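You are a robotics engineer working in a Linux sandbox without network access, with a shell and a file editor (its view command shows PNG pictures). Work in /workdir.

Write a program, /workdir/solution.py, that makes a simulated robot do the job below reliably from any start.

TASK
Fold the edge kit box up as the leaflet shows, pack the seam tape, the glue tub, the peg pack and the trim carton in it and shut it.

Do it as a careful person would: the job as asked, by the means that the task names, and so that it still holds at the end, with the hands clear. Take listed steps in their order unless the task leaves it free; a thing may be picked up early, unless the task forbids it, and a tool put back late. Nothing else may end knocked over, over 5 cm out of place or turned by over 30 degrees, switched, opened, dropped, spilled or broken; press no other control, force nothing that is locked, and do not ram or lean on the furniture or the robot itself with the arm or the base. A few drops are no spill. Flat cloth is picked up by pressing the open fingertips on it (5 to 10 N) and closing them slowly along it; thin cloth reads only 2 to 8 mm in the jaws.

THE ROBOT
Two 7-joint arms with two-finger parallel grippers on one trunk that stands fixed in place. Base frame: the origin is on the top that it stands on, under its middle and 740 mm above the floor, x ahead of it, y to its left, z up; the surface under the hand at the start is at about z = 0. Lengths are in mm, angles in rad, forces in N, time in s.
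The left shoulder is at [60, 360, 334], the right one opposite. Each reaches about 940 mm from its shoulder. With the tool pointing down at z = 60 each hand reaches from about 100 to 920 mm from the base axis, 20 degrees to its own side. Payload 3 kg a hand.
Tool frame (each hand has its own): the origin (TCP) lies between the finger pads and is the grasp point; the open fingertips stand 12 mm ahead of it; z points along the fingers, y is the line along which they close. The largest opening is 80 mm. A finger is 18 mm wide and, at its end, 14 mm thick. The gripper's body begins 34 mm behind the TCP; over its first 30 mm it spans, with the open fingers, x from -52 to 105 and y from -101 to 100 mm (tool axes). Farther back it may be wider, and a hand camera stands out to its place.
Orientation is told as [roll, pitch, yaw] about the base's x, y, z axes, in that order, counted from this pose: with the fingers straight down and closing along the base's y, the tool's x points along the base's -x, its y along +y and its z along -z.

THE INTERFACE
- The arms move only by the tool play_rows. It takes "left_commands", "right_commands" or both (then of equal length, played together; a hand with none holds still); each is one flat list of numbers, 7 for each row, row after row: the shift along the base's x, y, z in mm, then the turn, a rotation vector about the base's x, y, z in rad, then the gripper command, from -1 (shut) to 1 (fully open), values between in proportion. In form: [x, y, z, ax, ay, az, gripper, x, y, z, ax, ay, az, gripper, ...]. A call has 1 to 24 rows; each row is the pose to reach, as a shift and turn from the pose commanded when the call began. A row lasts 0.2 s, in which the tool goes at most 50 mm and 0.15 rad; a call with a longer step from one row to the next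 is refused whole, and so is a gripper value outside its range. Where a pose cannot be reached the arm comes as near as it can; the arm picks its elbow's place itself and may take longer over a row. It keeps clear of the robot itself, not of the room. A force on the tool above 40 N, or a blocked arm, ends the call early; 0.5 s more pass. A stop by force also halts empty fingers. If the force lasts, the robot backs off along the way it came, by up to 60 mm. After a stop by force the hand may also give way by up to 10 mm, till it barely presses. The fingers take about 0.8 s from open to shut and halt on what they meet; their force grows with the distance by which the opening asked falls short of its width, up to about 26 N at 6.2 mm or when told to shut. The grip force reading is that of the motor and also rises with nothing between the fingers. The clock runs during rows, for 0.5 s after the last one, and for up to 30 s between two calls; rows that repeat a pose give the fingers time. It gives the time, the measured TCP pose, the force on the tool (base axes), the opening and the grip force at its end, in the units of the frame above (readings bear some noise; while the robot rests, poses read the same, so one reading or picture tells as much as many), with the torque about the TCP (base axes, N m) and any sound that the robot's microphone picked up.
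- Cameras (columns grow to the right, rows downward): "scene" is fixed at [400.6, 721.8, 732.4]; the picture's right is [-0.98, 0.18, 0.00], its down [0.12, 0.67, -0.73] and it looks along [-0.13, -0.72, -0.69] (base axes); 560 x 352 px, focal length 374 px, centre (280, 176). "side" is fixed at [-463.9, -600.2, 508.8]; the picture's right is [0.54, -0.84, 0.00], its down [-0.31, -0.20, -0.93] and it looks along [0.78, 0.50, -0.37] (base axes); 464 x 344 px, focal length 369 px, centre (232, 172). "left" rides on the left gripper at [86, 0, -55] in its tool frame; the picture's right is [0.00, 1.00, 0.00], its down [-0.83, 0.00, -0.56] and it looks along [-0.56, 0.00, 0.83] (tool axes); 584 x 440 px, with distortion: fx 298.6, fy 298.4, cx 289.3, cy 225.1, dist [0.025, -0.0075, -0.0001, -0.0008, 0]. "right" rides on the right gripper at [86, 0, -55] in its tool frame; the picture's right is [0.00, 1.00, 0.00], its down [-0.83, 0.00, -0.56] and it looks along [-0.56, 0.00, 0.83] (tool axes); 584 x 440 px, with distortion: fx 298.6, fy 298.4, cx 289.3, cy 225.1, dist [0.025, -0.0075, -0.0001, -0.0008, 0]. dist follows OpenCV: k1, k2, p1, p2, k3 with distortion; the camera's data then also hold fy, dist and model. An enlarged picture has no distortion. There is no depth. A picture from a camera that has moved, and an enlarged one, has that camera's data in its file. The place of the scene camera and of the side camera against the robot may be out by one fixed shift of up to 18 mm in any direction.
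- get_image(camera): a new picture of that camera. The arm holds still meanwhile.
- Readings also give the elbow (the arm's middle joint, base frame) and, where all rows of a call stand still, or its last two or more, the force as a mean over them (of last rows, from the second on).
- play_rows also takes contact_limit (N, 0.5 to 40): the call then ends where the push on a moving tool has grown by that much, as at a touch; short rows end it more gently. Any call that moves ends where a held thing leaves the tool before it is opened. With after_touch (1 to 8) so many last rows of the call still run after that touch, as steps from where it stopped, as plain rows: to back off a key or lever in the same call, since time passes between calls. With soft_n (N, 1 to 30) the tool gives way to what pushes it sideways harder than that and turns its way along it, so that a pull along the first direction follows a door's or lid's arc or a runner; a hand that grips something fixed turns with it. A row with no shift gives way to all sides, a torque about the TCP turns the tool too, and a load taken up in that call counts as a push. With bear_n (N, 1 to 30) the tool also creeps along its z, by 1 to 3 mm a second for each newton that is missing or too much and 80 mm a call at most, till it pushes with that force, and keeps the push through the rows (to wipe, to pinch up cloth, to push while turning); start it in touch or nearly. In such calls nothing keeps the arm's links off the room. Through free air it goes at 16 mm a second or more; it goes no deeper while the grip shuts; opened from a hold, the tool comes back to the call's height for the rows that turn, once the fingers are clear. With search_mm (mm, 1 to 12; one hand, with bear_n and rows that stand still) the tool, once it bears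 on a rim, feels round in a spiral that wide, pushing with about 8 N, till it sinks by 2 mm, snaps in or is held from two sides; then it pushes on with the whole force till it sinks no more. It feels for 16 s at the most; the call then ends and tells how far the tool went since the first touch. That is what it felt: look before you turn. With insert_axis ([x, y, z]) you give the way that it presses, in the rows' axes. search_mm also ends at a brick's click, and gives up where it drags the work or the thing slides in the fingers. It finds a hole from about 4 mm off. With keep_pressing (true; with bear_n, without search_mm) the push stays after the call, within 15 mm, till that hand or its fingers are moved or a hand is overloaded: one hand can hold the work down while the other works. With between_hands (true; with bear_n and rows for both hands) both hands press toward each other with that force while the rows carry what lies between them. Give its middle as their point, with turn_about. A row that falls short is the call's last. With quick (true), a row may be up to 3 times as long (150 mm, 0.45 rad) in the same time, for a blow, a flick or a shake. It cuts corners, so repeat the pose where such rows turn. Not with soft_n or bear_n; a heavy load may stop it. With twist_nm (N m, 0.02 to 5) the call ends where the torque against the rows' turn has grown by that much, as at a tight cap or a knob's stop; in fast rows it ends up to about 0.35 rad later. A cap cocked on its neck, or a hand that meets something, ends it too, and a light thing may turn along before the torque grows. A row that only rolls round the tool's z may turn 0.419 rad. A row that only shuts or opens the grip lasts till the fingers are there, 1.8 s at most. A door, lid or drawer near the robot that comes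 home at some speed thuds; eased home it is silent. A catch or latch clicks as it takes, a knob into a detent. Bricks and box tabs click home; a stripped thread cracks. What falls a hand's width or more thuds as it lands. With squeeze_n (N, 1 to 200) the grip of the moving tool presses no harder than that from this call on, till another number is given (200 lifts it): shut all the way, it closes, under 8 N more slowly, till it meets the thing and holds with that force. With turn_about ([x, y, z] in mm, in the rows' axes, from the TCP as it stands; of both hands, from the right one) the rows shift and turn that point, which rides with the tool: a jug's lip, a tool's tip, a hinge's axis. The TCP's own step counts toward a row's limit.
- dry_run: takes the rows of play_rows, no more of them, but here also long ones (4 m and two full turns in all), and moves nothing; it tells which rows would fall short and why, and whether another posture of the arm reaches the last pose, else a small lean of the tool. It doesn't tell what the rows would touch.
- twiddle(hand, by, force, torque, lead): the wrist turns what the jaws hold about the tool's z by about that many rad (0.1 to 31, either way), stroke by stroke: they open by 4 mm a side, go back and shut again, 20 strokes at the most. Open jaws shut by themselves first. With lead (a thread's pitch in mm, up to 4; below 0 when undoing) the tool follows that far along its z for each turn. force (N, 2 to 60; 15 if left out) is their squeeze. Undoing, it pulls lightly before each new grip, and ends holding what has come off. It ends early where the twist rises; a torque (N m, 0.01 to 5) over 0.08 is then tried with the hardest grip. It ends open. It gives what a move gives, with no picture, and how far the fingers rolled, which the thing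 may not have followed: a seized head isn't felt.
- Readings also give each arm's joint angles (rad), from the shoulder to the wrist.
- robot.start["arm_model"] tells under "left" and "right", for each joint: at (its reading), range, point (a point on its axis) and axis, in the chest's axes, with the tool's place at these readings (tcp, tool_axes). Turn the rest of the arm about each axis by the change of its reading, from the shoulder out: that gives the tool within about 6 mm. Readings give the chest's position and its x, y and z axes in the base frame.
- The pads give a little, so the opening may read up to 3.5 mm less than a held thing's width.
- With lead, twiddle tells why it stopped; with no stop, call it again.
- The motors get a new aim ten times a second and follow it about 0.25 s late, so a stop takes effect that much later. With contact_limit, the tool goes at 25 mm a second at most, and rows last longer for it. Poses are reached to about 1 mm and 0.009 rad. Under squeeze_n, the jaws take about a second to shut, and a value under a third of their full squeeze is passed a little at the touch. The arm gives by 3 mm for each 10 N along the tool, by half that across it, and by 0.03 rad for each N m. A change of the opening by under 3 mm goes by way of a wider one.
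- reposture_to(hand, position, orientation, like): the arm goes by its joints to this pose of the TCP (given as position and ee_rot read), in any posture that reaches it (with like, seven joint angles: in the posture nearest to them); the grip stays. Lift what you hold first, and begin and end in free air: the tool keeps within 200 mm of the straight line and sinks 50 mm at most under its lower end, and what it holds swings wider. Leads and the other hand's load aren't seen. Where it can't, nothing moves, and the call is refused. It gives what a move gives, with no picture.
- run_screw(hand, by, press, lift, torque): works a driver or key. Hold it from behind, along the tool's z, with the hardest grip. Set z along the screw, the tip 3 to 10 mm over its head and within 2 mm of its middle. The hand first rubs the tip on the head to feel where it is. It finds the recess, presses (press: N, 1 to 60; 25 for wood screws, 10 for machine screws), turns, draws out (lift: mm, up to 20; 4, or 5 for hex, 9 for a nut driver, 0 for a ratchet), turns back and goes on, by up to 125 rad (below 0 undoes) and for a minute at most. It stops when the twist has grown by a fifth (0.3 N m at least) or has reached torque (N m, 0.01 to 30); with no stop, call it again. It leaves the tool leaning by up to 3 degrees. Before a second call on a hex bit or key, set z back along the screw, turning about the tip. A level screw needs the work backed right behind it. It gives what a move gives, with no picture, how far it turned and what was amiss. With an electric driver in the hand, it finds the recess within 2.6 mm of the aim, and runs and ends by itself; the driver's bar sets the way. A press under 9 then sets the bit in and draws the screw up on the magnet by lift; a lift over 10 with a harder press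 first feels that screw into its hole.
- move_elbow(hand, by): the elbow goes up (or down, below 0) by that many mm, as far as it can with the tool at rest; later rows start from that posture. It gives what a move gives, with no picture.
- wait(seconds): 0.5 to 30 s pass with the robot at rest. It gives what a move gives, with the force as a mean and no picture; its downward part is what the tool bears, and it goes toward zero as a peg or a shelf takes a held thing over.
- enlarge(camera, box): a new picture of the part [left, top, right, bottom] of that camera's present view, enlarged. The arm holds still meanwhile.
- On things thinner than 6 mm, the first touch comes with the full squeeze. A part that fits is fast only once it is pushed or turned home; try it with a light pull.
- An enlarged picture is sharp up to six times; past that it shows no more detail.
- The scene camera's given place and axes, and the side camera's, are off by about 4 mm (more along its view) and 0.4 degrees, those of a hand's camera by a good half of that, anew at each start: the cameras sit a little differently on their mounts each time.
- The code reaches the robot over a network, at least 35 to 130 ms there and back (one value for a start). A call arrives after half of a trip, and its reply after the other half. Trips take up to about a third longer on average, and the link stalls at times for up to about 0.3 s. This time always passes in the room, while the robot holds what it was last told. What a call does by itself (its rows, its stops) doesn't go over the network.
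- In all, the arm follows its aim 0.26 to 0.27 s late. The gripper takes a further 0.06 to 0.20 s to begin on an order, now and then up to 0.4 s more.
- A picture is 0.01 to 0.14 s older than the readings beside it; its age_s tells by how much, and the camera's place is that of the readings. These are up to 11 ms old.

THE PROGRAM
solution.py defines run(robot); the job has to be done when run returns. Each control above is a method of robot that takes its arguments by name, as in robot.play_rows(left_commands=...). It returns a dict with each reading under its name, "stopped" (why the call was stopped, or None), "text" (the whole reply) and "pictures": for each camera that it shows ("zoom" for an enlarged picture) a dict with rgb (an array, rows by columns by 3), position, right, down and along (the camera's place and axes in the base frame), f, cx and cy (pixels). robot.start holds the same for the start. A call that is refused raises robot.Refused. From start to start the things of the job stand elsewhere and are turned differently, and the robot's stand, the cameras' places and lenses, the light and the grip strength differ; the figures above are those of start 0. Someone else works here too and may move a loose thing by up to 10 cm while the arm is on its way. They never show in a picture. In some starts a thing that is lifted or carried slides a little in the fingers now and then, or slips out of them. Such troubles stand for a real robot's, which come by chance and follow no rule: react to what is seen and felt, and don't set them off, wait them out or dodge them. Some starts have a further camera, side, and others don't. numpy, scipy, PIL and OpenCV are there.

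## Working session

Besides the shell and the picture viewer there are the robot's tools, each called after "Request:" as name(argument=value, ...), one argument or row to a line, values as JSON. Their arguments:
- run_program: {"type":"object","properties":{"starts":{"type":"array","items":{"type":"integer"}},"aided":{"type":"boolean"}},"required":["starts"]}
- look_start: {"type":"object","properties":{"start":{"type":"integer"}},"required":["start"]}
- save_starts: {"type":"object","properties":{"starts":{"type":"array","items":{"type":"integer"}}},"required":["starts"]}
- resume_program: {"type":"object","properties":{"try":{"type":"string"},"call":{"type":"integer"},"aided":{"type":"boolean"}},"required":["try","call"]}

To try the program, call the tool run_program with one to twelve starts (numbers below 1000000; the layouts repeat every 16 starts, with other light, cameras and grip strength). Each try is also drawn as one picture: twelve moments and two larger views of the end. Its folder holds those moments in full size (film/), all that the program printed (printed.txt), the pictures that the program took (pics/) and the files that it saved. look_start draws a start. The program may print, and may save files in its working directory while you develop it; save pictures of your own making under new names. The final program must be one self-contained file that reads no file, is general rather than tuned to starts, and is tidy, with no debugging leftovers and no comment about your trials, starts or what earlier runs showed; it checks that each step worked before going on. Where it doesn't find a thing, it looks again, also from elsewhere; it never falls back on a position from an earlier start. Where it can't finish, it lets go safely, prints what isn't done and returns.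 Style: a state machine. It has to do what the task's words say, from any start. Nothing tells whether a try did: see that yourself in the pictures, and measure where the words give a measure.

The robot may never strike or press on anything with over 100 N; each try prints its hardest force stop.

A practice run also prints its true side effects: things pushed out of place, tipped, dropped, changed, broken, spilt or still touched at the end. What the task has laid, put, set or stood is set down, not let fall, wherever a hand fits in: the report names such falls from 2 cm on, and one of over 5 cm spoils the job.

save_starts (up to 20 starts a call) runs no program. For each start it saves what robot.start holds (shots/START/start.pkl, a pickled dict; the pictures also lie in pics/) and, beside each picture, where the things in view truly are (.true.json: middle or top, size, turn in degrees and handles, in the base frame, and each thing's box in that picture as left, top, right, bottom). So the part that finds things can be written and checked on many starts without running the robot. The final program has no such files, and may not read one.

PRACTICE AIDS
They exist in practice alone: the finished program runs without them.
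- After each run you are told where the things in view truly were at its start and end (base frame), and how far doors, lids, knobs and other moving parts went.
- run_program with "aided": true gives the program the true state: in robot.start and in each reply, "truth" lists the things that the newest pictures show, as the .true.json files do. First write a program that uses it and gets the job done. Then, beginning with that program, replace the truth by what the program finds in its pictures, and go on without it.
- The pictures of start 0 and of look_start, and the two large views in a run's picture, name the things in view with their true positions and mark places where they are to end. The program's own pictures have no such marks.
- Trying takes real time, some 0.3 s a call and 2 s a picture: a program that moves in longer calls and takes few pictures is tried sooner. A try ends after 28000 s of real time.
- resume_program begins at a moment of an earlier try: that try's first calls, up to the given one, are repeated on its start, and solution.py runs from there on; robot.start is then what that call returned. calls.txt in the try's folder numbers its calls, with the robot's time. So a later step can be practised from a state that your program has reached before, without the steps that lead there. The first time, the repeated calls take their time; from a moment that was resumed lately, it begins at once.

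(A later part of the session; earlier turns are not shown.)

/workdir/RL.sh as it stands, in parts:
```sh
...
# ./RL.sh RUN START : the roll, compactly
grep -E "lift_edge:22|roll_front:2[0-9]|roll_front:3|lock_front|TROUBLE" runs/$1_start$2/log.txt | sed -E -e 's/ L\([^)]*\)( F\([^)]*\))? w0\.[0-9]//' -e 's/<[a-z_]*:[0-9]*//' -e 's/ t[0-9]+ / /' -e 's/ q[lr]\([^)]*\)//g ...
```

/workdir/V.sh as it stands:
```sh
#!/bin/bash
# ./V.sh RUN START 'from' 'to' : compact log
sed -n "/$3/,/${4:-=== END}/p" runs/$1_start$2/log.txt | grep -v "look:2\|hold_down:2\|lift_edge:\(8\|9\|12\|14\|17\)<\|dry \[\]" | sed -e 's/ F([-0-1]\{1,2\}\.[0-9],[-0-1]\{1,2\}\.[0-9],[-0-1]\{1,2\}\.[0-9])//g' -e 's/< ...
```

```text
truly, parts that move: edge kit box right side turns from 90 (shut) to 0 (open) degrees: 0 at the start, 0 to 148.2 on the way, 89.5 at the end; edge kit box right back ear turns from 90 (shut) to 0 (open) degrees: 0 at the start, -33.9 to 158.6 on the way, 90.7 at the end; edge kit box right front ear turns from 90 (shut) to 0 (open) degrees: -0 at the start, -33.9 to 140.8 on the way, 89.6 at the end; edge kit box right lid wing turns from 90 (shut) to 0 (open) degrees: 0 at the start, 0 to 154.7 on the way, 89.8 at the end; edge kit box front wall turns from 90 (shut) to 0 (open) degrees: -0 at the start, -0 to 90.9 on the way, 89.4 at the end; edge kit box wall top turns from 90 (shut) to 0 (open) degrees: -0 at the start, -0 to 97.4 on the way, 89.4 at the end; edge kit box inner wall turns from 90 (shut) to 0 (open) degrees: 0 at the start, 0 to 108 on the way, 89.8 at the end; edge kit box left front ear turns from 90 (shut) to 0 (open) degrees: -0 at the start, -33.7 to 142.1 on the way, 89.6 at the end
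The box is folded, packed and shut.

start 247: the program ran to its end; ended at 1231 s after 586 calls; force stops 0; side effects: none; picture: runs/091_start247/film.png
truly, at the start (base frame, mm): edge kit box middle [325.0, 174.0, 2.0], turned 36.0 degrees; seam tape middle [364.0, -192.0, 10.0], turned -130.0 degrees; edge kit box inside top [324.0, 175.0, 3.0], turned 36.0 degrees; glue tub middle [245.0, -118.0, 12.0], turned 60.0 degrees; peg pack middle [118.0, -54.0, 11.0], turned 159.0 degrees; trim carton middle [212.0, -17.0, 10.0], turned 72.0 degrees; box leaflet middle [608.0, 180.0, 133.0], turned -90.0 degrees; edge kit box right front ear middle [478.0, 153.0, 2.0], turned to -0.0 degrees (shut 90.0, open 0.0); edge kit box right side middle [414.0, 240.0, 2.0], turned to 0.0 degrees (shut 90.0, open 0.0); edge kit box right back ear middle [351.0, 325.0, 2.0], turned to 0.0 degrees (shut 90.0, open 0.0); fabric bolt middle [464.0, -380.0, 20.0], turned -89.0 degrees; edge kit box front wall middle [388.0, 88.0, 2.0], turned to -0.0 degrees (shut 90.0, open 0.0); edge kit box wall top middle [404.0, 66.0, 2.0], turned to -0.0 degrees (shut 90.0, open 0.0); edge kit box inner wall middle [420.0, 44.0, 2.0], turned to 0.0 degrees (shut 90.0, open 0.0); edge kit box right lid wing middle [281.0, 403.0, 2.0], turned to 0.0 degrees (shut 90.0, open 0.0); edge kit box back wall middle [262.0, 259.0, 2.0], turned to -0.0 degrees (shut 90.0, open 0.0)
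truly, at the end (base frame, mm): edge kit box middle [312.0, -65.0, 2.0], turned -8.0 degrees; seam tape middle [365.0, -27.0, 13.0], turned -128.0 degrees; edge kit box inside top [312.0, -63.0, 3.0], turned -8.0 degrees; glue tub middle [296.0, -13.0, 15.0], turned 53.0 degrees; peg pack middle [259.0, -76.0, 14.0], turned 82.0 degrees; trim carton middle [326.0, -90.0, 13.0], turned 82.0 degrees; edge kit box wall top middle [301.0, -142.0, 51.0], turned to 90.1 degrees (shut 90.0, open 0.0); edge kit box front wall middle [300.0, -146.0, 26.0], turned to 89.4 degrees (shut 90.0, open 0.0); edge kit box inner wall middle [301.0, -139.0, 26.0], turned to 89.0 degrees (shut 90.0, open 0.0); edge kit box lid flap middle [302.0, -134.0, 24.0], turned to 85.0 degrees (shut 90.0, open 0.0); edge kit box right front ear middle [357.0, -151.0, 26.0], turned to 89.6 degrees (shut 90.0, open 0.0); edge kit box lid middle [313.0, -58.0, 47.0], turned to 94.7 degrees (shut 90.0, open 0.0); edge kit box left front ear middle [244.0, -134.0, 26.0], turned to 89.6 degrees (shut 90.0, open 0.0); edge kit box right lid wing middle [394.0, -72.0, 28.0], turned to 89.5 degrees (shut 90.0, open 0.0); edge kit box right side middle [398.0, -77.0, 26.0], turned to 89.7 degrees (shut 90.0, open 0.0); edge kit box left lid wing middle [232.0, -48.0, 28.0], turned to 89.9 degrees (shut 90.0, open 0.0)
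truly, parts that move: edge kit box right front ear turns from 90 (shut) to 0 (open) degrees: -0 at the start, -29.5 to 141.3 on the way, 89.6 at the end; edge kit box right side turns from 90 (shut) to 0 (open) degrees: 0 at the start, 0 to 147.2 on the way, 89.7 at the end; edge kit box right back ear turns from 90 (shut) to 0 (open) degrees: 0 at the start, -29.5 to 160.2 on the way, 91.9 at the end; edge kit box front wall turns from 90 (shut) to 0 (open) degrees: -0 at the start, -0 to 90.5 on the way, 89.4 at the end; edge kit box wall top turns from 90 (shut) to 0 (open) degrees: -0 at the start, -0 to 97.4 on the way, 90.1 at the end; edge kit box inner wall turns from 90 (shut) to 0 (open) degrees: 0 at the start, 0 to 108 on the way, 89 at the end; edge kit box right lid wing turns from 90 (shut) to 0 (open) degrees: 0 at the start, 0 to 156.7 on the way, 89.5 at the end; edge kit box back wall turns from 90 (shut) to 0 (open) degrees: -0 at the start, -0.5 to 90.5 on the way, 87.6 at the end
Could not clear the table: a finger came down on something beside the trim carton.
Could not lift the lid: FORCED.
The box is folded, packed and shut.

start 248: the program ran to its end; ended at 1611 s after 797 calls; force stops 5, the hardest at 47 N; side effects: none; picture: runs/091_start248/film.png
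truly, at the start (base frame, mm): edge kit box middle [211.0, 160.0, 2.0], turned 6.0 degrees; seam tape middle [334.0, -270.0, 10.0], turned -30.0 degrees; edge kit box inside top [210.0, 161.0, 3.0], turned 6.0 degrees; glue tub middle [98.0, -51.0, 12.0], turned 179.0 degrees; peg pack middle [213.0, -150.0, 11.0], turned 180.0 degrees; trim carton middle [59.0, -200.0, 10.0], turned -179.0 degrees; box leaflet middle [567.0, 170.0, 133.0], turned -90.0 degrees; fabric bolt middle [414.0, -430.0, 20.0], turned -89.0 degrees; edge kit box right front ear middle [333.0, 65.0, 2.0], turned to -0.0 degrees (shut 90.0, open 0.0); edge kit box right side middle [321.0, 172.0, 2.0], turned to 0.0 degrees (shut 90.0, open 0.0); edge kit box right back ear middle [309.0, 277.0, 2.0], turned to 0.0 degrees (shut 90.0, open 0.0); edge kit box front wall middle [222.0, 54.0, 2.0], turned to -0.0 degrees (shut 90.0, open 0.0); edge kit box wall top middle [225.0, 26.0, 2.0], turned to -0.0 degrees (shut 90.0, open 0.0); edge kit box inner wall middle [228.0, -1.0, 2.0], turned to 0.0 degrees (shut 90.0, open 0.0)
truly, at the end (base frame, mm): edge kit box middle [312.0, -85.0, 2.0], turned -9.0 degrees; seam tape middle [372.0, -45.0, 13.0], turned -53.0 degrees; edge kit box inside top [312.0, -84.0, 3.0], turned -9.0 degrees; glue tub middle [298.0, -32.0, 15.0], turned 171.0 degrees; peg pack middle [260.0, -97.0, 14.0], turned -98.0 degrees; trim carton middle [327.0, -111.0, 13.0], turned -99.0 degrees; edge kit box lid flap middle [326.0, 2.0, 201.0], turned to 61.4 degrees (shut 90.0, open 0.0); edge kit box lid middle [329.0, 23.0, 116.0], turned to 42.5 degrees (shut 90.0, open 0.0); edge kit box wall top middle [300.0, -163.0, 50.0], turned to 94.8 degrees (shut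 90.0, open 0.0); edge kit box left lid wing middle [245.0, 17.0, 118.0], turned to 90.4 degrees (shut 90.0, open 0.0); edge kit box front wall middle [300.0, -166.0, 26.0], turned to 89.5 degrees (shut 90.0, open 0.0); edge kit box inner wall middle [301.0, -159.0, 26.0], turned to 84.3 degrees (shut 90.0, open 0.0); edge kit box right lid wing middle [407.0, -8.0, 118.0], turned to 89.6 degrees (shut 90.0, open 0.0); edge kit box right front ear middle [357.0, -172.0, 26.0], turned to 89.6 degrees (shut 90.0, open 0.0); edge kit box left front ear middle [244.0, -154.0, 26.0], turned to 89.6 degrees (shut 90.0, open 0.0); edge kit box right side middle [398.0, -99.0, 26.0], turned to 89.8 degrees (shut 90.0, open 0.0)
truly, parts that move: edge kit box right front ear turns from 90 (shut) to 0 (open) degrees: -0 at the start, -34.5 to 140.4 on the way, 89.6 at the end; edge kit box right side turns from 90 (shut) to 0 (open) degrees: 0 at the start, 0 to 148.3 on the way, 89.8 at the end; edge kit box right back ear turns from 90 (shut) to 0 (open) degrees: 0 at the start, -34.4 to 159.3 on the way, 89.9 at the end; edge kit box front wall turns from 90 (shut) to 0 (open) degrees: -0 at the start, -0 to 90.5 on the way, 89.5 at the end; edge kit box wall top turns from 90 (shut) to 0 (open) degrees: -0 at the start, -0 to 97.3 on the way, 94.8 at the end; edge kit box inner wall turns from 90 (shut) to 0 (open) degrees: 0 at the start, 0 to 105.6 on the way, 84.3 at the end; edge kit box back wall turns from 90 (shut) to 0 (open) degrees: -0 at the start, -0.3 to 90.5 on the way, 69.1 at the end; edge kit box right lid wing turns from 90 (shut) to 0 (open) degrees: 0 at the start, 0 to 157.5 on the way, 89.6 at the end
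Could not clear the table: a finger came down on something beside the seam tape.
Could not shut the lid: stopped in row 18 (right hand): the force on the tool passed its limit at 40 N (the readings are from after the stop); the commanded pose is now the measured one.
Could not shut the lid: FORCED.
Could not shut the lid: stopped in row 6 (left hand): the force on the tool passed its limit at 47 N (the readings are from after the stop); the commanded pose is now the measured one.
Could not shut the lid: stopped in row 6 (left hand): the force on the tool passed its limit at 43 N (the readings are from after the stop); the commanded pose is now the measured one.
Could not shut the lid: stopped in row 13 (right hand): the force on the tool passed its limit at 40 N (the readings are from after the stop); the commanded pose is now the measured one.
Could not shut the lid: stopped in row 6 (left hand): the force on the tool passed its limit at 45 N (the readings are from after the stop); the commanded pose is now the measured one.
Not done: shut the lid.

start 249: the program ran to its end; ended at 1302 s after 670 calls; force stops 0; side effects: none; picture: runs/091_start249/film.png
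truly, at the start (base frame, mm): edge kit box middle [355.0, 158.0, 2.0], turned -9.0 degrees; seam tape middle [393.0, -189.0, 10.0], turned 35.0 degrees; edge kit box inside top [355.0, 160.0, 3.0], turned -9.0 degrees; glue tub middle [332.0, -286.0, 12.0], turned 26.0 degrees; peg pack middle [301.0, -153.0, 11.0], turned 79.0 degrees; trim carton middle [148.0, -3.0, 10.0], turned 108.0 degrees; box leaflet middle [594.0, 137.0, 133.0], turned -96.0 degrees; fabric bolt middle [464.0, -430.0, 20.0], turned -89.0 degrees; edge kit box right back ear middle [481.0, 246.0, 2.0], turned to 0.0 degrees (shut 90.0, open 0.0); edge kit box right side middle [465.0, 141.0, 2.0], turned to 0.0 degrees (shut 90.0, open 0.0); edge kit box right lid wing middle [487.0, 351.0, 2.0], turned to 0.0 degrees (shut 90.0, open 0.0); edge kit box right front ear middle [449.0, 35.0, 2.0], turned to -0.0 degrees (shut 90.0, open 0.0); edge kit box inner wall middle [331.0, -2.0, 2.0], turned to 0.0 degrees (shut 90.0, open 0.0); edge kit box back wall middle [371.0, 263.0, 2.0], turned to -0.0 degrees (shut 90.0, open 0.0); edge kit box wall top middle [335.0, 25.0, 2.0], turned to -0.0 degrees (shut 90.0, open 0.0); edge kit box lid middle [386.0, 363.0, 2.0], turned to 0.0 degrees (shut 90.0, open 0.0)
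truly, at the end (base frame, mm): edge kit box middle [316.0, -60.0, 2.0], turned -9.0 degrees; seam tape middle [371.0, -23.0, 13.0], turned 22.0 degrees; edge kit box inside top [316.0, -58.0, 3.0], turned -9.0 degrees; glue tub middle [301.0, -8.0, 15.0], turned 18.0 degrees; peg pack middle [261.0, -73.0, 14.0], turned 81.0 degrees; trim carton middle [331.0, -87.0, 13.0], turned 81.0 degrees; edge kit box wall top middle [304.0, -138.0, 51.0], turned to 89.1 degrees (shut 90.0, open 0.0); edge kit box front wall middle [303.0, -141.0, 26.0], turned to 89.4 degrees (shut 90.0, open 0.0); edge kit box inner wall middle [304.0, -134.0, 27.0], turned to 90.0 degrees (shut 90.0, open 0.0); edge kit box lid flap middle [305.0, -130.0, 25.0], turned to 85.1 degrees (shut 90.0, open 0.0); edge kit box right front ear middle [361.0, -146.0, 26.0], turned to 89.6 degrees (shut 90.0, open 0.0); edge kit box lid middle [317.0, -53.0, 48.0], turned to 94.6 degrees (shut 90.0, open 0.0); edge kit box left front ear middle [248.0, -129.0, 25.0], turned to 89.6 degrees (shut 90.0, open 0.0); edge kit box right lid wing middle [398.0, -68.0, 29.0], turned to 90.0 degrees (shut 90.0, open 0.0); edge kit box right side middle [401.0, -73.0, 26.0], turned to 89.9 degrees (shut 90.0, open 0.0); edge kit box left lid wing middle [236.0, -43.0, 29.0], turned to 90.6 degrees (shut 90.0, open 0.0)
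truly, parts that move: edge kit box right back ear turns from 90 (shut) to 0 (open) degrees: 0 at the start, -36.3 to 160.5 on the way, 91.9 at the end; edge kit box right side turns from 90 (shut) to 0 (open) degrees: 0 at the start, 0 to 148.8 on the way, 89.9 at the end; edge kit box right lid wing turns from 90 (shut) to 0 (open) degrees: 0 at the start, 0 to 156.4 on the way, 90 at the end; edge kit box right front ear turns from 90 (shut) to 0 (open) degrees: -0 at the start, -36.4 to 137.9 on the way, 89.6 at the end; edge kit box inner wall turns from 90 (shut) to 0 (open) degrees: 0 at the start, 0 to 107.1 on the way, 90 at the end; edge kit box back wall turns from 90 (shut) to 0 (open) degrees: -0 at the start, -0.4 to 90.5 on the way, 87.6 at the end; edge kit box wall top turns from 90 (shut) to 0 (open) degrees: -0 at the start, -0 to 97.5 on the way, 89.1 at the end; edge kit box lid turns from 90 (shut) to 0 (open) degrees: 0 at the start, -2.5 to 94.6 on the way, 94.6 at the end
Could not crease the back wall: FORCED.
Could not crease the back wall: the box is not found.
Could not crease the back wall: the finger slipped off the front wall.
The box is folded, packed and shut.

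start 250: the program ran to its end; ended at 1342 s after 676 calls; force stops 0; side effects: none; picture: runs/091_start250/film.png
truly, at the start (base frame, mm): edge kit box middle [215.0, 172.0, 2.0], turned -2.0 degrees; seam tape middle [43.0, -121.0, 10.0], turned 37.0 degrees; edge kit box inside top [215.0, 174.0, 3.0], turned -2.0 degrees; glue tub middle [254.0, -109.0, 12.0], turned -107.0 degrees; peg pack middle [298.0, -269.0, 11.0], turned -113.0 degrees; trim carton middle [3.0, -223.0, 10.0], turned 152.0 degrees; box leaflet middle [520.0, 246.0, 133.0], turned -80.0 degrees; fabric bolt middle [414.0, -430.0, 20.0], turned -89.0 degrees; edge kit box right side middle [326.0, 169.0, 2.0], turned to 0.0 degrees (shut 90.0, open 0.0); edge kit box right back ear middle [329.0, 275.0, 2.0], turned to 0.0 degrees (shut 90.0, open 0.0); edge kit box right front ear middle [322.0, 61.0, 2.0], turned to -0.0 degrees (shut 90.0, open 0.0); edge kit box right lid wing middle [322.0, 380.0, 2.0], turned to 0.0 degrees (shut 90.0, open 0.0)
truly, at the end (base frame, mm): edge kit box middle [315.0, -62.0, 2.0], turned -10.0 degrees; seam tape middle [368.0, -28.0, 13.0], turned 21.0 degrees; edge kit box inside top [315.0, -61.0, 3.0], turned -10.0 degrees; glue tub middle [299.0, -11.0, 15.0], turned -101.0 degrees; peg pack middle [260.0, -74.0, 14.0], turned -100.0 degrees; trim carton middle [328.0, -89.0, 13.0], turned 81.0 degrees; edge kit box wall top middle [302.0, -140.0, 51.0], turned to 90.6 degrees (shut 90.0, open 0.0); edge kit box front wall middle [301.0, -143.0, 26.0], turned to 89.4 degrees (shut 90.0, open 0.0); edge kit box inner wall middle [302.0, -136.0, 26.0], turned to 88.6 degrees (shut 90.0, open 0.0); edge kit box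 lid flap middle [303.0, -132.0, 25.0], turned to 85.3 degrees (shut 90.0, open 0.0); edge kit box right front ear middle [358.0, -149.0, 26.0], turned to 89.6 degrees (shut 90.0, open 0.0); edge kit box lid middle [316.0, -55.0, 48.0], turned to 94.4 degrees (shut 90.0, open 0.0); edge kit box left front ear middle [245.0, -130.0, 26.0], turned to 89.6 degrees (shut 90.0, open 0.0); edge kit box right lid wing middle [396.0, -72.0, 29.0], turned to 89.9 degrees (shut 90.0, open 0.0); edge kit box right side middle [400.0, -77.0, 26.0], turned to 89.9 degrees (shut 90.0, open 0.0); edge kit box left lid wing middle [235.0, -44.0, 29.0], turned to 90.2 degrees (shut 90.0, open 0.0)
truly, parts that move: edge kit box right side turns from 90 (shut) to 0 (open) degrees: 0 at the start, 0 to 148.9 on the way, 89.9 at the end; edge kit box right back ear turns from 90 (shut) to 0 (open) degrees: 0 at the start, -36.9 to 156.9 on the way, 90.1 at the end; edge kit box right front ear turns from 90 (shut) to 0 (open) degrees: -0 at the start, -37 to 141.3 on the way, 89.6 at the end; edge kit box right lid wing turns from 90 (shut) to 0 (open) degrees: 0 at the start, 0 to 156.5 on the way, 89.9 at the end; edge kit box front wall turns from 90 (shut) to 0 (open) degrees: -0 at the start, -0 to 90.5 on the way, 89.4 at the end; edge kit box wall top turns from 90 (shut) to 0 (open) degrees: -0 at the start, -0 to 97.5 on the way, 90.6 at the end; edge kit box back wall turns from 90 (shut) to 0 (open) degrees: -0 at the start, -0.5 to 90.5 on the way, 87.5 at the end; edge kit box inner wall turns from 90 (shut) to 0 (open) degrees: 0 at the start, 0 to 104.9 on the way, 88.6 at the end
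Could not clear the table: stopped in row 14 (right hand): the held thing left the tool; the commanded pose is now the measured one.
Could not raise the back wall: FORCED.
Could not pack the peg pack: stopped in row 12 (right hand): the held thing left the tool; the commanded pose is now the measured one.
The box is folded, packed and shut.

start 251: the program ran to its end; ended at 1174 s after 587 calls; force stops 1, the hardest at 40 N; side effects: none; picture: runs/091_start251/film.png
truly, at the start (base frame, mm): edge kit box middle [210.0, 52.0, 2.0], turned 14.0 degrees; seam tape middle [384.0, -320.0, 10.0], turned 88.0 degrees; edge kit box inside top [210.0, 54.0, 3.0], turned 14.0 degrees; glue tub middle [221.0, -271.0, 12.0], turned 27.0 degrees; peg pack middle [321.0, -193.0, 11.0], turned -77.0 degrees; trim carton middle [433.0, -158.0, 10.0], turned -101.0 degrees; box leaflet middle [579.0, 142.0, 133.0], turned -98.0 degrees; fabric bolt middle [464.0, -480.0, 20.0], turned -89.0 degrees; edge kit box right front ear middle [343.0, -26.0, 2.0], turned to -0.0 degrees (shut 90.0, open 0.0)
truly, at the end (base frame, mm): edge kit box middle [315.0, -60.0, 2.0], turned -9.0 degrees; seam tape middle [370.0, -22.0, 13.0], turned 81.0 degrees; edge kit box inside top [316.0, -58.0, 3.0], turned -9.0 degrees; glue tub middle [300.0, -10.0, 15.0], turned 18.0 degrees; peg pack middle [262.0, -73.0, 14.0], turned -99.0 degrees; trim carton middle [330.0, -85.0, 13.0], turned -99.0 degrees; edge kit box wall top middle [303.0, -137.0, 51.0], turned to 90.1 degrees (shut 90.0, open 0.0); edge kit box front wall middle [303.0, -140.0, 26.0], turned to 89.4 degrees (shut 90.0, open 0.0); edge kit box inner wall middle [304.0, -133.0, 26.0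], turned to 89.1 degrees (shut 90.0, open 0.0); edge kit box lid flap middle [305.0, -129.0, 26.0], turned to 85.4 degrees (shut 90.0, open 0.0); edge kit box right front ear middle [360.0, -146.0, 26.0], turned to 89.6 degrees (shut 90.0, open 0.0); edge kit box lid middle [317.0, -53.0, 48.0], turned to 94.3 degrees (shut 90.0, open 0.0); edge kit box left front ear middle [247.0, -128.0, 25.0], turned to 89.6 degrees (shut 90.0, open 0.0); edge kit box right lid wing middle [397.0, -68.0, 29.0], turned to 90.1 degrees (shut 90.0, open 0.0); edge kit box right side middle [401.0, -73.0, 26.0], turned to 90.1 degrees (shut 90.0, open 0.0); edge kit box left lid wing middle [235.0, -42.0, 29.0], turned to 89.7 degrees (shut 90.0, open 0.0)
truly, parts that move: edge kit box right front ear turns from 90 (shut) to 0 (open) degrees: -0 at the start, -28.1 to 140.6 on the way, 89.6 at the end; edge kit box right side turns from 90 (shut) to 0 (open) degrees: 0 at the start, 0 to 146.8 on the way, 90.1 at the end; edge kit box right back ear turns from 90 (shut) to 0 (open) degrees: 0 at the start, -28 to 158 on the way, 89.4 at the end; edge kit box right lid wing turns from 90 (shut) to 0 (open) degrees: 0 at the start, 0 to 156.3 on the way, 90.1 at the end; edge kit box back wall turns from 90 (shut) to 0 (open) degrees: -0 at the start, -0.5 to 90.5 on the way, 87.5 at the end; edge kit box inner wall turns from 90 (shut) to 0 (open) degrees: 0 at the start, 0 to 108.1 on the way, 89.1 at the end; edge kit box wall top turns from 90 (shut) to 0 (open) degrees: -0 at the start, -0 to 97.7 on the way, 90.1 at the end; edge kit box lid turns from 90 (shut) to 0 (open) degrees: 0 at the start, -1.1 to 94.3 on the way, 94.3 at the end
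Could not pack the trim carton: a finger came down on something beside the trim carton.
Could not shut the lid: FORCED.
Could not shut the lid: stopped in row 5 (right hand): the force on the tool passed its limit at 40 N (the readings are from after the stop); the commanded pose is now the measured one.
The box is folded, packed and shut.

start 252: the program ran to its end; ended at 1183 s after 587 calls; force stops 0; side effects: none; picture: runs/091_start252/film.png
truly, at the start (base frame, mm): edge kit box middle [260.0, 119.0, 2.0], turned 7.0 degrees; seam tape middle [296.0, -119.0, 10.0], turned 83.0 degrees; edge kit box inside top [260.0, 121.0, 3.0], turned 7.0 degrees; glue tub middle [201.0, -141.0, 12.0], turned -148.0 degrees; peg pack middle [296.0, -269.0, 11.0], turned 31.0 degrees; trim carton middle [390.0, -175.0, 10.0], turned -171.0 degrees; box leaflet middle [572.0, 102.0, 133.0], turned -87.0 degrees; fabric bolt middle [464.0, -430.0, 20.0], turned -89.0 degrees; edge kit box right front ear middle [383.0, 26.0, 2.0], turned to -0.0 degrees (shut 90.0, open 0.0); edge kit box right side middle [371.0, 132.0, 2.0], turned to 0.0 degrees (shut 90.0, open 0.0); edge kit box right back ear middle [358.0, 237.0, 2.0], turned to 0.0 degrees (shut 90.0, open 0.0); edge kit box front wall middle [273.0, 14.0, 2.0], turned to -0.0 degrees (shut 90.0, open 0.0); edge kit box wall top middle [276.0, -14.0, 2.0], turned to -0.0 degrees (shut 90.0, open 0.0); edge kit box inner wall middle [280.0, -41.0, 2.0], turned to 0.0 degrees (shut 90.0, open 0.0)
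truly, at the end (base frame, mm): edge kit box middle [318.0, -63.0, 2.0], turned -9.0 degrees; seam tape middle [374.0, -22.0, 13.0], turned 51.0 degrees; edge kit box inside top [318.0, -61.0, 3.0], turned -9.0 degrees; glue tub middle [302.0, -10.0, 15.0], turned -162.0 degrees; peg pack middle [266.0, -75.0, 14.0], turned 81.0 degrees; trim carton middle [334.0, -89.0, 13.0], turned -99.0 degrees; edge kit box wall top middle [306.0, -140.0, 51.0], turned to 89.6 degrees (shut 90.0, open 0.0); edge kit box front wall middle [305.0, -144.0, 26.0], turned to 89.4 degrees (shut 90.0, open 0.0); edge kit box lid flap middle [307.0, -132.0, 27.0], turned to 86.0 degrees (shut 90.0, open 0.0); edge kit box inner wall middle [306.0, -137.0, 26.0], turned to 89.6 degrees (shut 90.0, open 0.0); edge kit box lid middle [319.0, -56.0, 49.0], turned to 93.7 degrees (shut 90.0, open 0.0); edge kit box right front ear middle [362.0, -149.0, 26.0], turned to 89.6 degrees (shut 90.0, open 0.0); edge kit box left front ear middle [250.0, -132.0, 25.0], turned to 89.6 degrees (shut 90.0, open 0.0); edge kit box right lid wing middle [400.0, -71.0, 30.0], turned to 89.8 degrees (shut 90.0, open 0.0); edge kit box right side middle [403.0, -76.0, 26.0], turned to 89.7 degrees (shut 90.0, open 0.0); edge kit box left lid wing middle [238.0, -46.0, 30.0], turned to 90.3 degrees (shut 90.0, open 0.0)
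truly, parts that move: edge kit box right front ear turns from 90 (shut) to 0 (open) degrees: -0 at the start, -31.5 to 143.1 on the way, 89.6 at the end; edge kit box right side turns from 90 (shut) to 0 (open) degrees: 0 at the start, 0 to 147.6 on the way, 89.7 at the end; edge kit box right back ear turns from 90 (shut) to 0 (open) degrees: 0 at the start, -31.4 to 157.8 on the way, 90.4 at the end; edge kit box front wall turns from 90 (shut) to 0 (open) degrees: -0 at the start, -0 to 90.5 on the way, 89.4 at the end; edge kit box wall top turns from 90 (shut) to 0 (open) degrees: -0 at the start, -0 to 97.9 on the way, 89.6 at the end; edge kit box inner wall turns from 90 (shut) to 0 (open) degrees: 0 at the start, 0 to 108.7 on the way, 89.6 at the end; edge kit box back wall turns from 90 (shut) to 0 (open) degrees: -0 at the start, -0.7 to 90.5 on the way, 87.5 at the end; edge kit box right lid wing turns from 90 (shut) to 0 (open) degrees: 0 at the start, 0 to 156.2 on the way, 89.8 at the end
Could not crease the flap: FORCED.
The box is folded, packed and shut.
```

```bash
cd /workdir && W=190 ./V.sh 091 248 '=== shut the lid' | grep -v "let_go\|reposture\|tour\|survey" | head -75
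```

```text
=== shut the lid | call 619 real 1185
620 hold_side:4   R(86,-44,83) w36.4 |  (317,-55,-9)
621 hold_side:5   R(87,-45,22) w36.4 |  (317,-55,-9)
622 hold_side:6   R(86,-45,22) w2.6 |  (317,-55,-9)
623 raise_lid:16   L(-20,254,225) w60.2 |  (317,-56,-9)
624 raise_lid:17   L(-20,245,135) w60.2 ql(0.99,-0.35,-0.58,3.01,0.43,0.36,-1.69) |  (317,-56,-8)
625 raise_lid:18   L(-9,48,142) w60.2 | LID=24 BW=90 (317,-56,-8)
626 tuck_flap:26   L(-14,36,122) w49.8 | LID=36 (317,-56,-8)
628 tuck_flap:28   R(33,-131,105) w0.0 |  (316,-56,-8)
629 tuck_flap:34   L(-15,9,86) w49.6 | LID=64 (316,-60,-9)
630 tuck_flap:36   R(33,-93,105) w0.0 |  (316,-60,-9)
631 tuck_flap:37   R(34,-86,91) w0.0 | LID=66 FL=73 (317,-59,-8)
632 tuck_flap:38   L(-8,99,32) w39.7 R(34,-86,91) w0.0 |  (316,-59,-8)
633 tuck_flap:39   L(-8,91,32) w39.7 |  (316,-59,-8)
634 tuck_flap:42   L(-8,94,32) w39.6 R(29,-76,58) w9.5 | BW=87 FL=98 LID=78 (319,-61,-6) STOP stopped in row 18 (right hand): the force on the tool passed its limit at 40 N (the readings are
*** TROUBLE in shut the lid: stopped in row 18 (right hand): the force on the tool passed its limit at 40 N (the readings are from after the stop); the commanded pose is now the measured one
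  FIT ok 0.1s (324,-55,-3) n191 0.86 err(0,0,-0) BW=50/59 LID=42/43
=== shut the lid | call 642 real 1243
643 hold_side:4   R(87,-43,84) w35.7 |  (324,-56,-3)
644 hold_side:5   R(87,-44,24) w35.7 | BW=50 (324,-56,-3)
645 hold_side:6   R(86,-44,24) w2.7 |  (325,-56,-3)
646 carry:1   R(86,-44,25) w2.7 |  (315,-60,-10)
  FIT ok 0.1s (316,-60,-9) n223 0.88 err(1,0,0) BW=49/50 LID=44/42
652 hold_side:4   R(87,-43,84) w35.9 |  (315,-60,-10)
653 hold_side:5   R(88,-44,24) w35.9 |  (315,-60,-10)
654 hold_side:6   R(86,-44,24) w2.5 |  (316,-60,-9)
655 tuck_flap:22   L(-10,168,127) w39.7 |  (316,-61,-9)
656 tuck_flap:23   L(-8,93,37) w39.7 R(86,-44,24) F(0,-2,0) w2.7 | BW=88 (315,-61,-9)
658 tuck_flap:28   R(36,-113,106) w0.2 |  (312,-78,-10)
659 tuck_flap:31   R(35,-29,174) w0.2 |  (311,-78,-10)
660 tuck_flap:32   R(36,-69,92) w0.2 |  (311,-78,-10)
661 tuck_flap:39   L(-9,107,33) w39.7 | LID=45 (311,-80,-10)
662 tuck_flap:42   R(35,-58,56) w0.2 |  (311,-81,-10)
663 tuck_flap:43   R(35,-59,45) w0.2 |  (311,-81,-10)
*** TROUBLE in shut the lid: FORCED
  FIT ok 0.1s (312,-85,-10) n222 0.90 err(1,0,0) BW=50/54 LID=44/42
=== shut the lid | call 671 real 1327
672 hold_side:4   R(87,-44,84) w36.0 |  (310,-85,-10)
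673 hold_side:5   R(87,-45,25) w36.0 | BW=50 (311,-85,-10)
674 hold_side:6   R(86,-45,24) w2.5 |  (311,-85,-10)
675 carry:1   R(86,-45,25) w2.9 |  (315,-60,-9)
  FIT ok 0.1s (316,-60,-9) n218 0.89 err(0,0,0) BW=49/50 LID=44/42
682 hold_side:4   R(86,-44,83) w35.9 |  (315,-60,-9)
683 hold_side:5   R(87,-44,23) w35.9 |  (315,-60,-9)
684 hold_side:6   R(86,-44,23) w2.7 |  (316,-61,-9)
685 tuck_flap:22   L(-9,168,126) w39.8 |  (316,-61,-9)
686 tuck_flap:23   L(-8,93,36) w39.7 R(86,-44,23) F(0,-2,0) w2.8 | BW=88 (316,-61,-8)
688 tuck_flap:28   R(35,-114,105) w0.0 |  (313,-77,-9)
689 tuck_flap:31   R(35,-28,174) w0.0 |  (313,-78,-9)
690 tuck_flap:32   R(34,-71,91) w0.0 |  (313,-78,-9)
691 tuck_flap:39   L(-9,107,32) w39.8 | LID=45 (312,-79,-9)
692 tuck_flap:42   R(35,-60,57) w0.0 |  (312,-79,-9)
693 tuck_flap:43   R(34,-60,46) w0.0 |  (312,-79,-9)
694 tuck_flap:44   L(-14,43,98) F(-1,5,5) w39.6 R(34,-53,36) F(-1,-0,6) w0.0 | LID=42 WT=92 IW=87 BW=90 FL=86 (312,-88,-9)
695 tuck_flap:45   L(-14,43,97) w39.9 | LID=53 BW=83 (311,-89,-8) STOP stopped in row 6 (left hand): the force on the tool passed its limit at 47 N (the readings are from after the stop); th
*** TROUBLE in shut the lid: stopped in row 6 (left hand): the force on the tool passed its limit at 47 N (the readings are from after the stop); the commanded pose is now the measured one
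  FIT ok 0.1s (312,-90,-8) n218 0.87 err(0,0,0) BW=49/67 LID=43/42
=== shut the lid | call 703 real 1402
704 hold_side:4   R(87,-44,84) w35.6 |  (311,-90,-8)
705 hold_side:5   R(87,-43,24) w35.6 | BW=50 (311,-90,-8)
706 hold_side:6   R(86,-43,24) w2.5 |  (312,-90,-8)
707 carry:1   R(86,-43,24) w2.5 |  (314,-61,-9)
  FIT ok 0.1s (315,-61,-9) n215 0.89 err(0,-0,0) BW=49/50 LID=43/42
714 hold_side:4   R(87,-46,84) w36.1 |  (314,-61,-9)
715 hold_side:5   R(87,-44,24) w36.1 |  (314,-61,-9)
716 hold_side:6   R(86,-44,24) w2.5 |  (315,-61,-9)
717 tuck_flap:22   L(-10,168,125) w39.9 R(86,-44,24) w2.5 |  (315,-62,-9)
718 tuck_flap:23   L(-9,93,36) F(-0,2,-0) w39.9 R(86,-44,24) F(0,-2,0) w2.6 | BW=87 (314,-63,-9)
720 tuck_flap:28   R(33,-115,105) w0.0 |  (311,-79,-9)
721 tuck_flap:31   R(36,-26,177) w0.0 |  (311,-79,-9)
722 tuck_flap:32   R(35,-72,91) w0.0 |  (311,-79,-9)
723 tuck_flap:39   L(-9,108,32) w39.9 | LID=46 (311,-80,-9)
724 tuck_flap:42   R(35,-62,56) w0.0 |  (311,-80,-9)
725 tuck_flap:43   R(34,-61,46) w0.0 |  (311,-80,-9)
726 tuck_flap:44   L(-13,43,97) F(-0,10,3) w39.5 R(35,-59,44) F(-0,-4,10) w0.0 | LID=43 WT=94 IW=85 BW=90 (310,-86,-8)
```

```bash
cd /workdir && W=190 ./V.sh 091 242 '=== shut the lid' | grep -v "reposture\|tour\|survey" | head -42
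```

```text
=== shut the lid | call 614 real 1164
615 hold_side:4   R(87,-45,84) w38.0 |  (316,-58,-9)
616 hold_side:5   R(86,-44,24) w36.2 |  (316,-58,-10)
617 hold_side:6   R(86,-45,24) w2.7 |  (317,-58,-10)
618 raise_lid:16   L(-22,252,225) w60.1 |  (317,-58,-10)
619 raise_lid:17   L(-21,241,136) w60.1 |  (317,-58,-9)
620 raise_lid:18   L(-9,46,142) w60.3 | LID=24 (317,-58,-10)
621 tuck_flap:26   L(-14,33,123) w49.8 | LID=36 BW=90 (317,-58,-9)
622 let_go:1   R(86,-45,24) w31.6 |  (317,-58,-9)
623 tuck_flap:28   R(34,-132,105) w0.0 |  (317,-58,-9)
624 tuck_flap:34   L(-14,6,87) w50.0 | LID=64 (316,-61,-9)
625 tuck_flap:36   L(-14,6,87) F(0,0,2) w50.0 R(34,-95,105) w0.0 |  (316,-61,-9)
626 tuck_flap:37   R(34,-87,91) w0.0 | LID=65 FL=72 (316,-60,-9)
627 tuck_flap:38   L(-9,97,32) w39.8 |  (316,-60,-9)
628 tuck_flap:39   L(-9,91,33) w39.8 | FL=74 (316,-61,-9)
629 tuck_flap:42   L(-8,92,33) F(0,2,-0) w39.8 R(33,-78,57) w0.0 | BW=89 FL=99 LID=76 (316,-63,-8)
630 tuck_flap:43   L(-8,92,33) F(-0,2,-0) w39.7 R(33,-77,56) F(-0,-1,8) w0.0 |  (316,-63,-8)
*** TROUBLE in shut the lid: FORCED
631 let_go:14   L(-8,102,72) w39.7 R(34,-77,56) F(-1,-0,8) w0.0 | FL=95 BW=86 RBE=89 LID=80 (316,-62,-9)
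632 let_go:14   R(39,-96,90) w0.0 | FL=89 (316,-60,-8)
633 let_go:15   L(-7,99,110) w39.7 R(39,-96,109) w0.0 |  (316,-60,-8)
634 let_go:15   L(-41,227,247) w80.0 R(9,-109,248) w79.9 |  (316,-60,-8)
  FIT ok 0.1s (317,-61,-8) n145 0.85 err(1,-0,0) BW=86/86 LID=92/79
=== shut the lid | call 637 real 1217
638 shut_lid:6   L(-13,10,100) w40.1 |  (316,-60,-8)
639 shut_lid:7   L(-13,9,73) F(-0,2,19) w39.7 |  (316,-60,-8)
640 shut_lid:7   L(-13,8,74) F(-0,-0,4) w39.9 |  (316,-59,-8) STOP stopped in row 4 (left hand): the force on the tool passed its limit at 42 N (the readings are from after the stop); the co
*** TROUBLE in shut the lid: stopped in row 4 (left hand): the force on the tool passed its limit at 42 N (the readings are from after the stop); the commanded pose is now the measured one
641 let_go:14   L(-12,22,111) w39.9 |  (316,-59,-8)
642 let_go:15   L(-40,226,247) w79.8 |  (316,-59,-8)
  FIT ok 0.1s (316,-60,-8) n214 0.97 err(0,-1,-0) BW=86/86 LID=80/79
=== shut the lid | call 644 real 1226
645 shut_lid:6   L(-14,10,101) w39.9 |  (316,-59,-8)
646 shut_lid:7   L(-14,10,73) F(-3,3,19) w39.9 |  (316,-59,-8)
647 shut_lid:7   L(-13,10,74) F(1,-1,3) w40.2 |  (316,-59,-8) STOP stopped in row 4 (left hand): the force on the tool passed its limit at 40 N (the readings are from after the stop); the co
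*** TROUBLE in shut the lid: stopped in row 4 (left hand): the force on the tool passed its limit at 40 N (the readings are from after the stop); the commanded pose is now the measured one
648 let_go:14   L(-13,25,111) w40.0 |  (316,-59,-8)
649 let_go:15   L(-40,224,248) w79.8 |  (316,-59,-8)
  FIT ok 0.1s (316,-59,-8) n208 0.98 err(0,-0,-0) BW=85/86 LID=80/79
=== shut the lid | call 651 real 1240
652 shut_lid:6   L(-14,10,99) w40.0 |  (316,-59,-8)
653 shut_lid:7   L(-13,10,73) F(-5,1,22) w40.0 |  (316,-59,-8)
```

```bash
cd /workdir && grep -n "^63[1-6] " runs/091_start248/log.txt | cut -c1-420; sed -n '/=== pack the trim/,/=== shut/p' runs/091_start248/log.txt | grep FIT | cut -c1-200; grep -n "^634\|^633" runs/091_start248/calls.txt | cut -c1-300; for d in runs/090_start* runs/091_start*; do grep -m1 "tuck_flap:42" $d/log.txt | sed -e 's/<[a-z_]*:[0-9]*//g' -e 's/.*R(/R(/' | cut -c1-110 | tr '\n' ' ';  grep -m1 "tuck_flap:43" $d/log.txt | sed -e 's/.*R(/R(/' | cut -c1-45; done
```

```text
621:631 t1260 tuck_flap:37<shut_lid:4   R(34.1,-86.0,91.9) w0.0 | LID=66 FL=73 (317.0,-59.5,-8.7)
622:632 t1263 tuck_flap:38<shut_lid:4   L(-8.2,99.9,32.9) w39.7 R(34.0,-86.3,91.9) F(0.8,-0.3,1.8) w0.0 |  (316.9,-59.5,-8.6)
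623:633 t1264 tuck_flap:39<shut_lid:4   L(-8.7,91.9,32.6) F(-0.1,1.3,-0.5) w39.7 |  (316.9,-59.6,-8.7)
624:634 t1268 tuck_flap:42<shut_lid:4   L(-8.7,94.4,32.6) F(-0.0,1.9,-1.4) w39.6 R(29.1,-76.7,58.8) F(1.7,-0.9,1.3) w9.5 | BW=87 FL=98 LID=78 (319.6,-61.8,-6.7) STOP stopped in row 18 (right hand): the force on the tool passed its limit at 40 N (the readings are from after the stop); the commanded pose is now the m
626:635 t1270 let_go:9<recover:1   R(20.3,-75.5,59.7) F(-1.3,-1.6,6.0) w28.5 | BW=85 RBE=89 LID=73 (324.2,-64.5,-3.8)
627:636 t1272 let_go:14<recover:1   L(-7.9,107.6,73.1) w39.7 R(20.5,-75.6,59.6) F(-0.8,-1.4,6.7) w28.5 |  (324.2,-64.4,-3.8)
  FIT ok 0.1s (318.2,-55.6,-9.5) n236 0.89 err(0.5,-0.2,0.3) BW=42/42 LID=9/9 LBE=90/90 RBE=90/91
633:633 1264.0 s play_rows
634:634 1268.5 s play_rows
R(34.7,-77.5,57.5) F(-0.1,-1.7,0.7) w0.0 | FL=101 LID=76 (315.0,-61.8,-8.4) R(34.6,-77.0,56.7) F(-1.8,-2.2,8.9) w0.0 |  (
R(33.4,-76.9,57.7) F(0.2,-3.3,1.6) w0.0 | BW=89 FL=101 LID=77 (316.7,-61.7,-8.1) R(33.3,-76.8,56.7) F(-1.5,-1.7,8.2) w0.0 |  (
R(34.7,-79.0,56.8) F(-0.4,-2.1,0.5) w0.1 | FL=96 LID=78 (314.8,-59.8,-8.6) R(34.9,-78.1,56.2) F(-2.0,-1.8,8.8) w0.1 | LI
R(35.8,-77.3,56.8) F(2.0,-1.8,4.8) w0.0 | BW=88 FL=98 LID=78 (314.2,-64.4,-8.4) R(35.8,-77.1,56.3) F(1.1,-2.5,8.0) w0.0 |  (3
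R(33.9,-77.3,57.3) F(-0.8,-2.3,2.5) w0.0 | FL=101 LID=76 (315.0,-65.1,-8.3) R(33.6,-77.2,56.6) F(-1.4,-0.9,8.0) w0.0 |  (
R(36.2,-78.0,57.1) F(-0.1,-2.8,0.1) w0.3 | BW=89 FL=98 LID=77 (313.1,-63.2,-9.5) R(36.1,-77.4,56.1) F(-1.7,-1.6,8.1) w0.3 |  (
R(35.1,-76.4,57.8) F(1.7,-1.1,3.1) w0.1 | BW=86 FL=97 LID=80 (313.1,-65.0,-9.0) R(34.9,-75.9,57.0) F(1.0,-2.4,8.2) w0.1 |  (3
R(33.3,-76.9,57.3) F(-0.9,-2.1,4.1) w0.0 | BW=88 FL=99 LID=78 (318.9,-59.8,-9.6) R(33.3,-76.8,56.8) F(-1.6,-1.4,8.7) w0.0 |  (
R(35.3,-75.9,58.0) F(-0.1,-1.7,1.8) w0.0 | BW=88 FL=101 LID=78 (316.0,-61.2,-8.9) R(35.3,-75.9,57.0) F(-1.2,-1.8,8.5) w0.0 |  (
R(35.5,-76.9,57.7) F(-0.7,-1.8,0.7) w0.0 | FL=102 LID=75 (315.0,-64.4,-10.4) R(35.0,-76.8,56.8) F(-1.8,-1.7,8.6) w0.0 |  (
R(34.8,-78.0,57.5) F(0.1,-2.7,0.7) w0.0 | BW=89 FL=100 LID=76 (312.9,-62.4,-9.8) R(34.8,-77.8,56.4) F(-2.3,-1.8,9.0) w0.0 |  (
R(36.8,-76.5,58.0) F(-0.4,-1.1,2.7) w0.0 | BW=89 FL=101 LID=78 (307.2,-66.0,-12.4) R(36.8,-76.3,57.0) F(-1.7,-2.3,8.2) w0.0 |  (
R(35.6,-77.6,57.1) F(2.1,-2.3,0.3) w0.0 | BW=89 FL=99 LID=77 (315.8,-61.7,-10.0) R(36.1,-77.6,56.3) F(-1.5,-1.6,8.9) w0.0 |  (
R(33.6,-77.2,57.5) F(-0.1,-1.0,1.3) w0.0 | BW=88 FL=99 LID=78 (316.8,-60.1,-8.5) R(33.6,-76.8,56.7) F(-1.3,-1.6,8.5) w0.0 |  (
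R(33.5,-78.0,57.0) F(1.1,-1.9,0.5) w0.0 | BW=89 FL=99 LID=76 (316.6,-63.0,-8.9) R(33.6,-77.7,56.4) F(-0.3,-1.3,8.3) w0.0 |  (
R(35.3,-76.6,57.3) F(-1.2,-1.2,5.3) w0.2 | BW=89 FL=102 LID=77 (315.8,-65.9,-8.7) R(35.4,-76.6,56.8) F(-1.8,-2.1,8.7) w0.2 |  (
R(33.8,-76.7,57.4) F(-1.4,-1.6,3.2) w0.1 | BW=89 FL=100 LID=78 (314.7,-65.2,-8.8) R(33.6,-76.7,57.0) F(-1.7,-1.8,8.1) w0.1 |  (
R(32.9,-78.4,56.7) F(-0.9,-1.5,1.4) w0.0 | FL=99 LID=75 (312.6,-64.6,-8.2) R(33.0,-78.1,55.6) F(-2.1,-1.7,8.8) w0.0 |  (
R(29.1,-76.7,58.8) F(1.7,-0.9,1.3) w9.5 | BW=87 FL=98 LID=78 (319.6,-61.8,-6.7) STOP stopped in row 18 (right  R(35.6,-59.0,45.9) w0.2 |  (311.7,-81.0,-10.2
R(34.3,-77.4,57.3) F(-0.4,-2.2,1.0) w0.0 | BW=89 FL=100 LID=77 (316.2,-60.1,-8.8) R(34.5,-77.4,56.5) F(-1.7,-0.6,8.7) w0.0 |  (
R(33.7,-78.4,57.4) F(0.2,-2.1,-0.1) w0.0 | BW=89 FL=98 LID=76 (314.3,-62.8,-9.6) R(33.5,-78.0,55.7) F(-1.8,-2.5,8.1) w0.0 |  (
R(34.7,-77.9,56.8) F(-1.2,-1.6,1.9) w0.0 | BW=89 FL=98 LID=78 (315.4,-61.1,-9.4) R(34.8,-77.9,56.5) F(-1.4,-1.3,8.2) w0.0 |  (
R(33.2,-73.9,58.4) F(-1.4,-0.3,5.9) w0.1 | BW=88 FL=104 LID=79 (317.8,-63.1,-9.1) R(33.1,-73.9,57.7) F(-2.0,0.3,9.1) w0.1 |  (3
```

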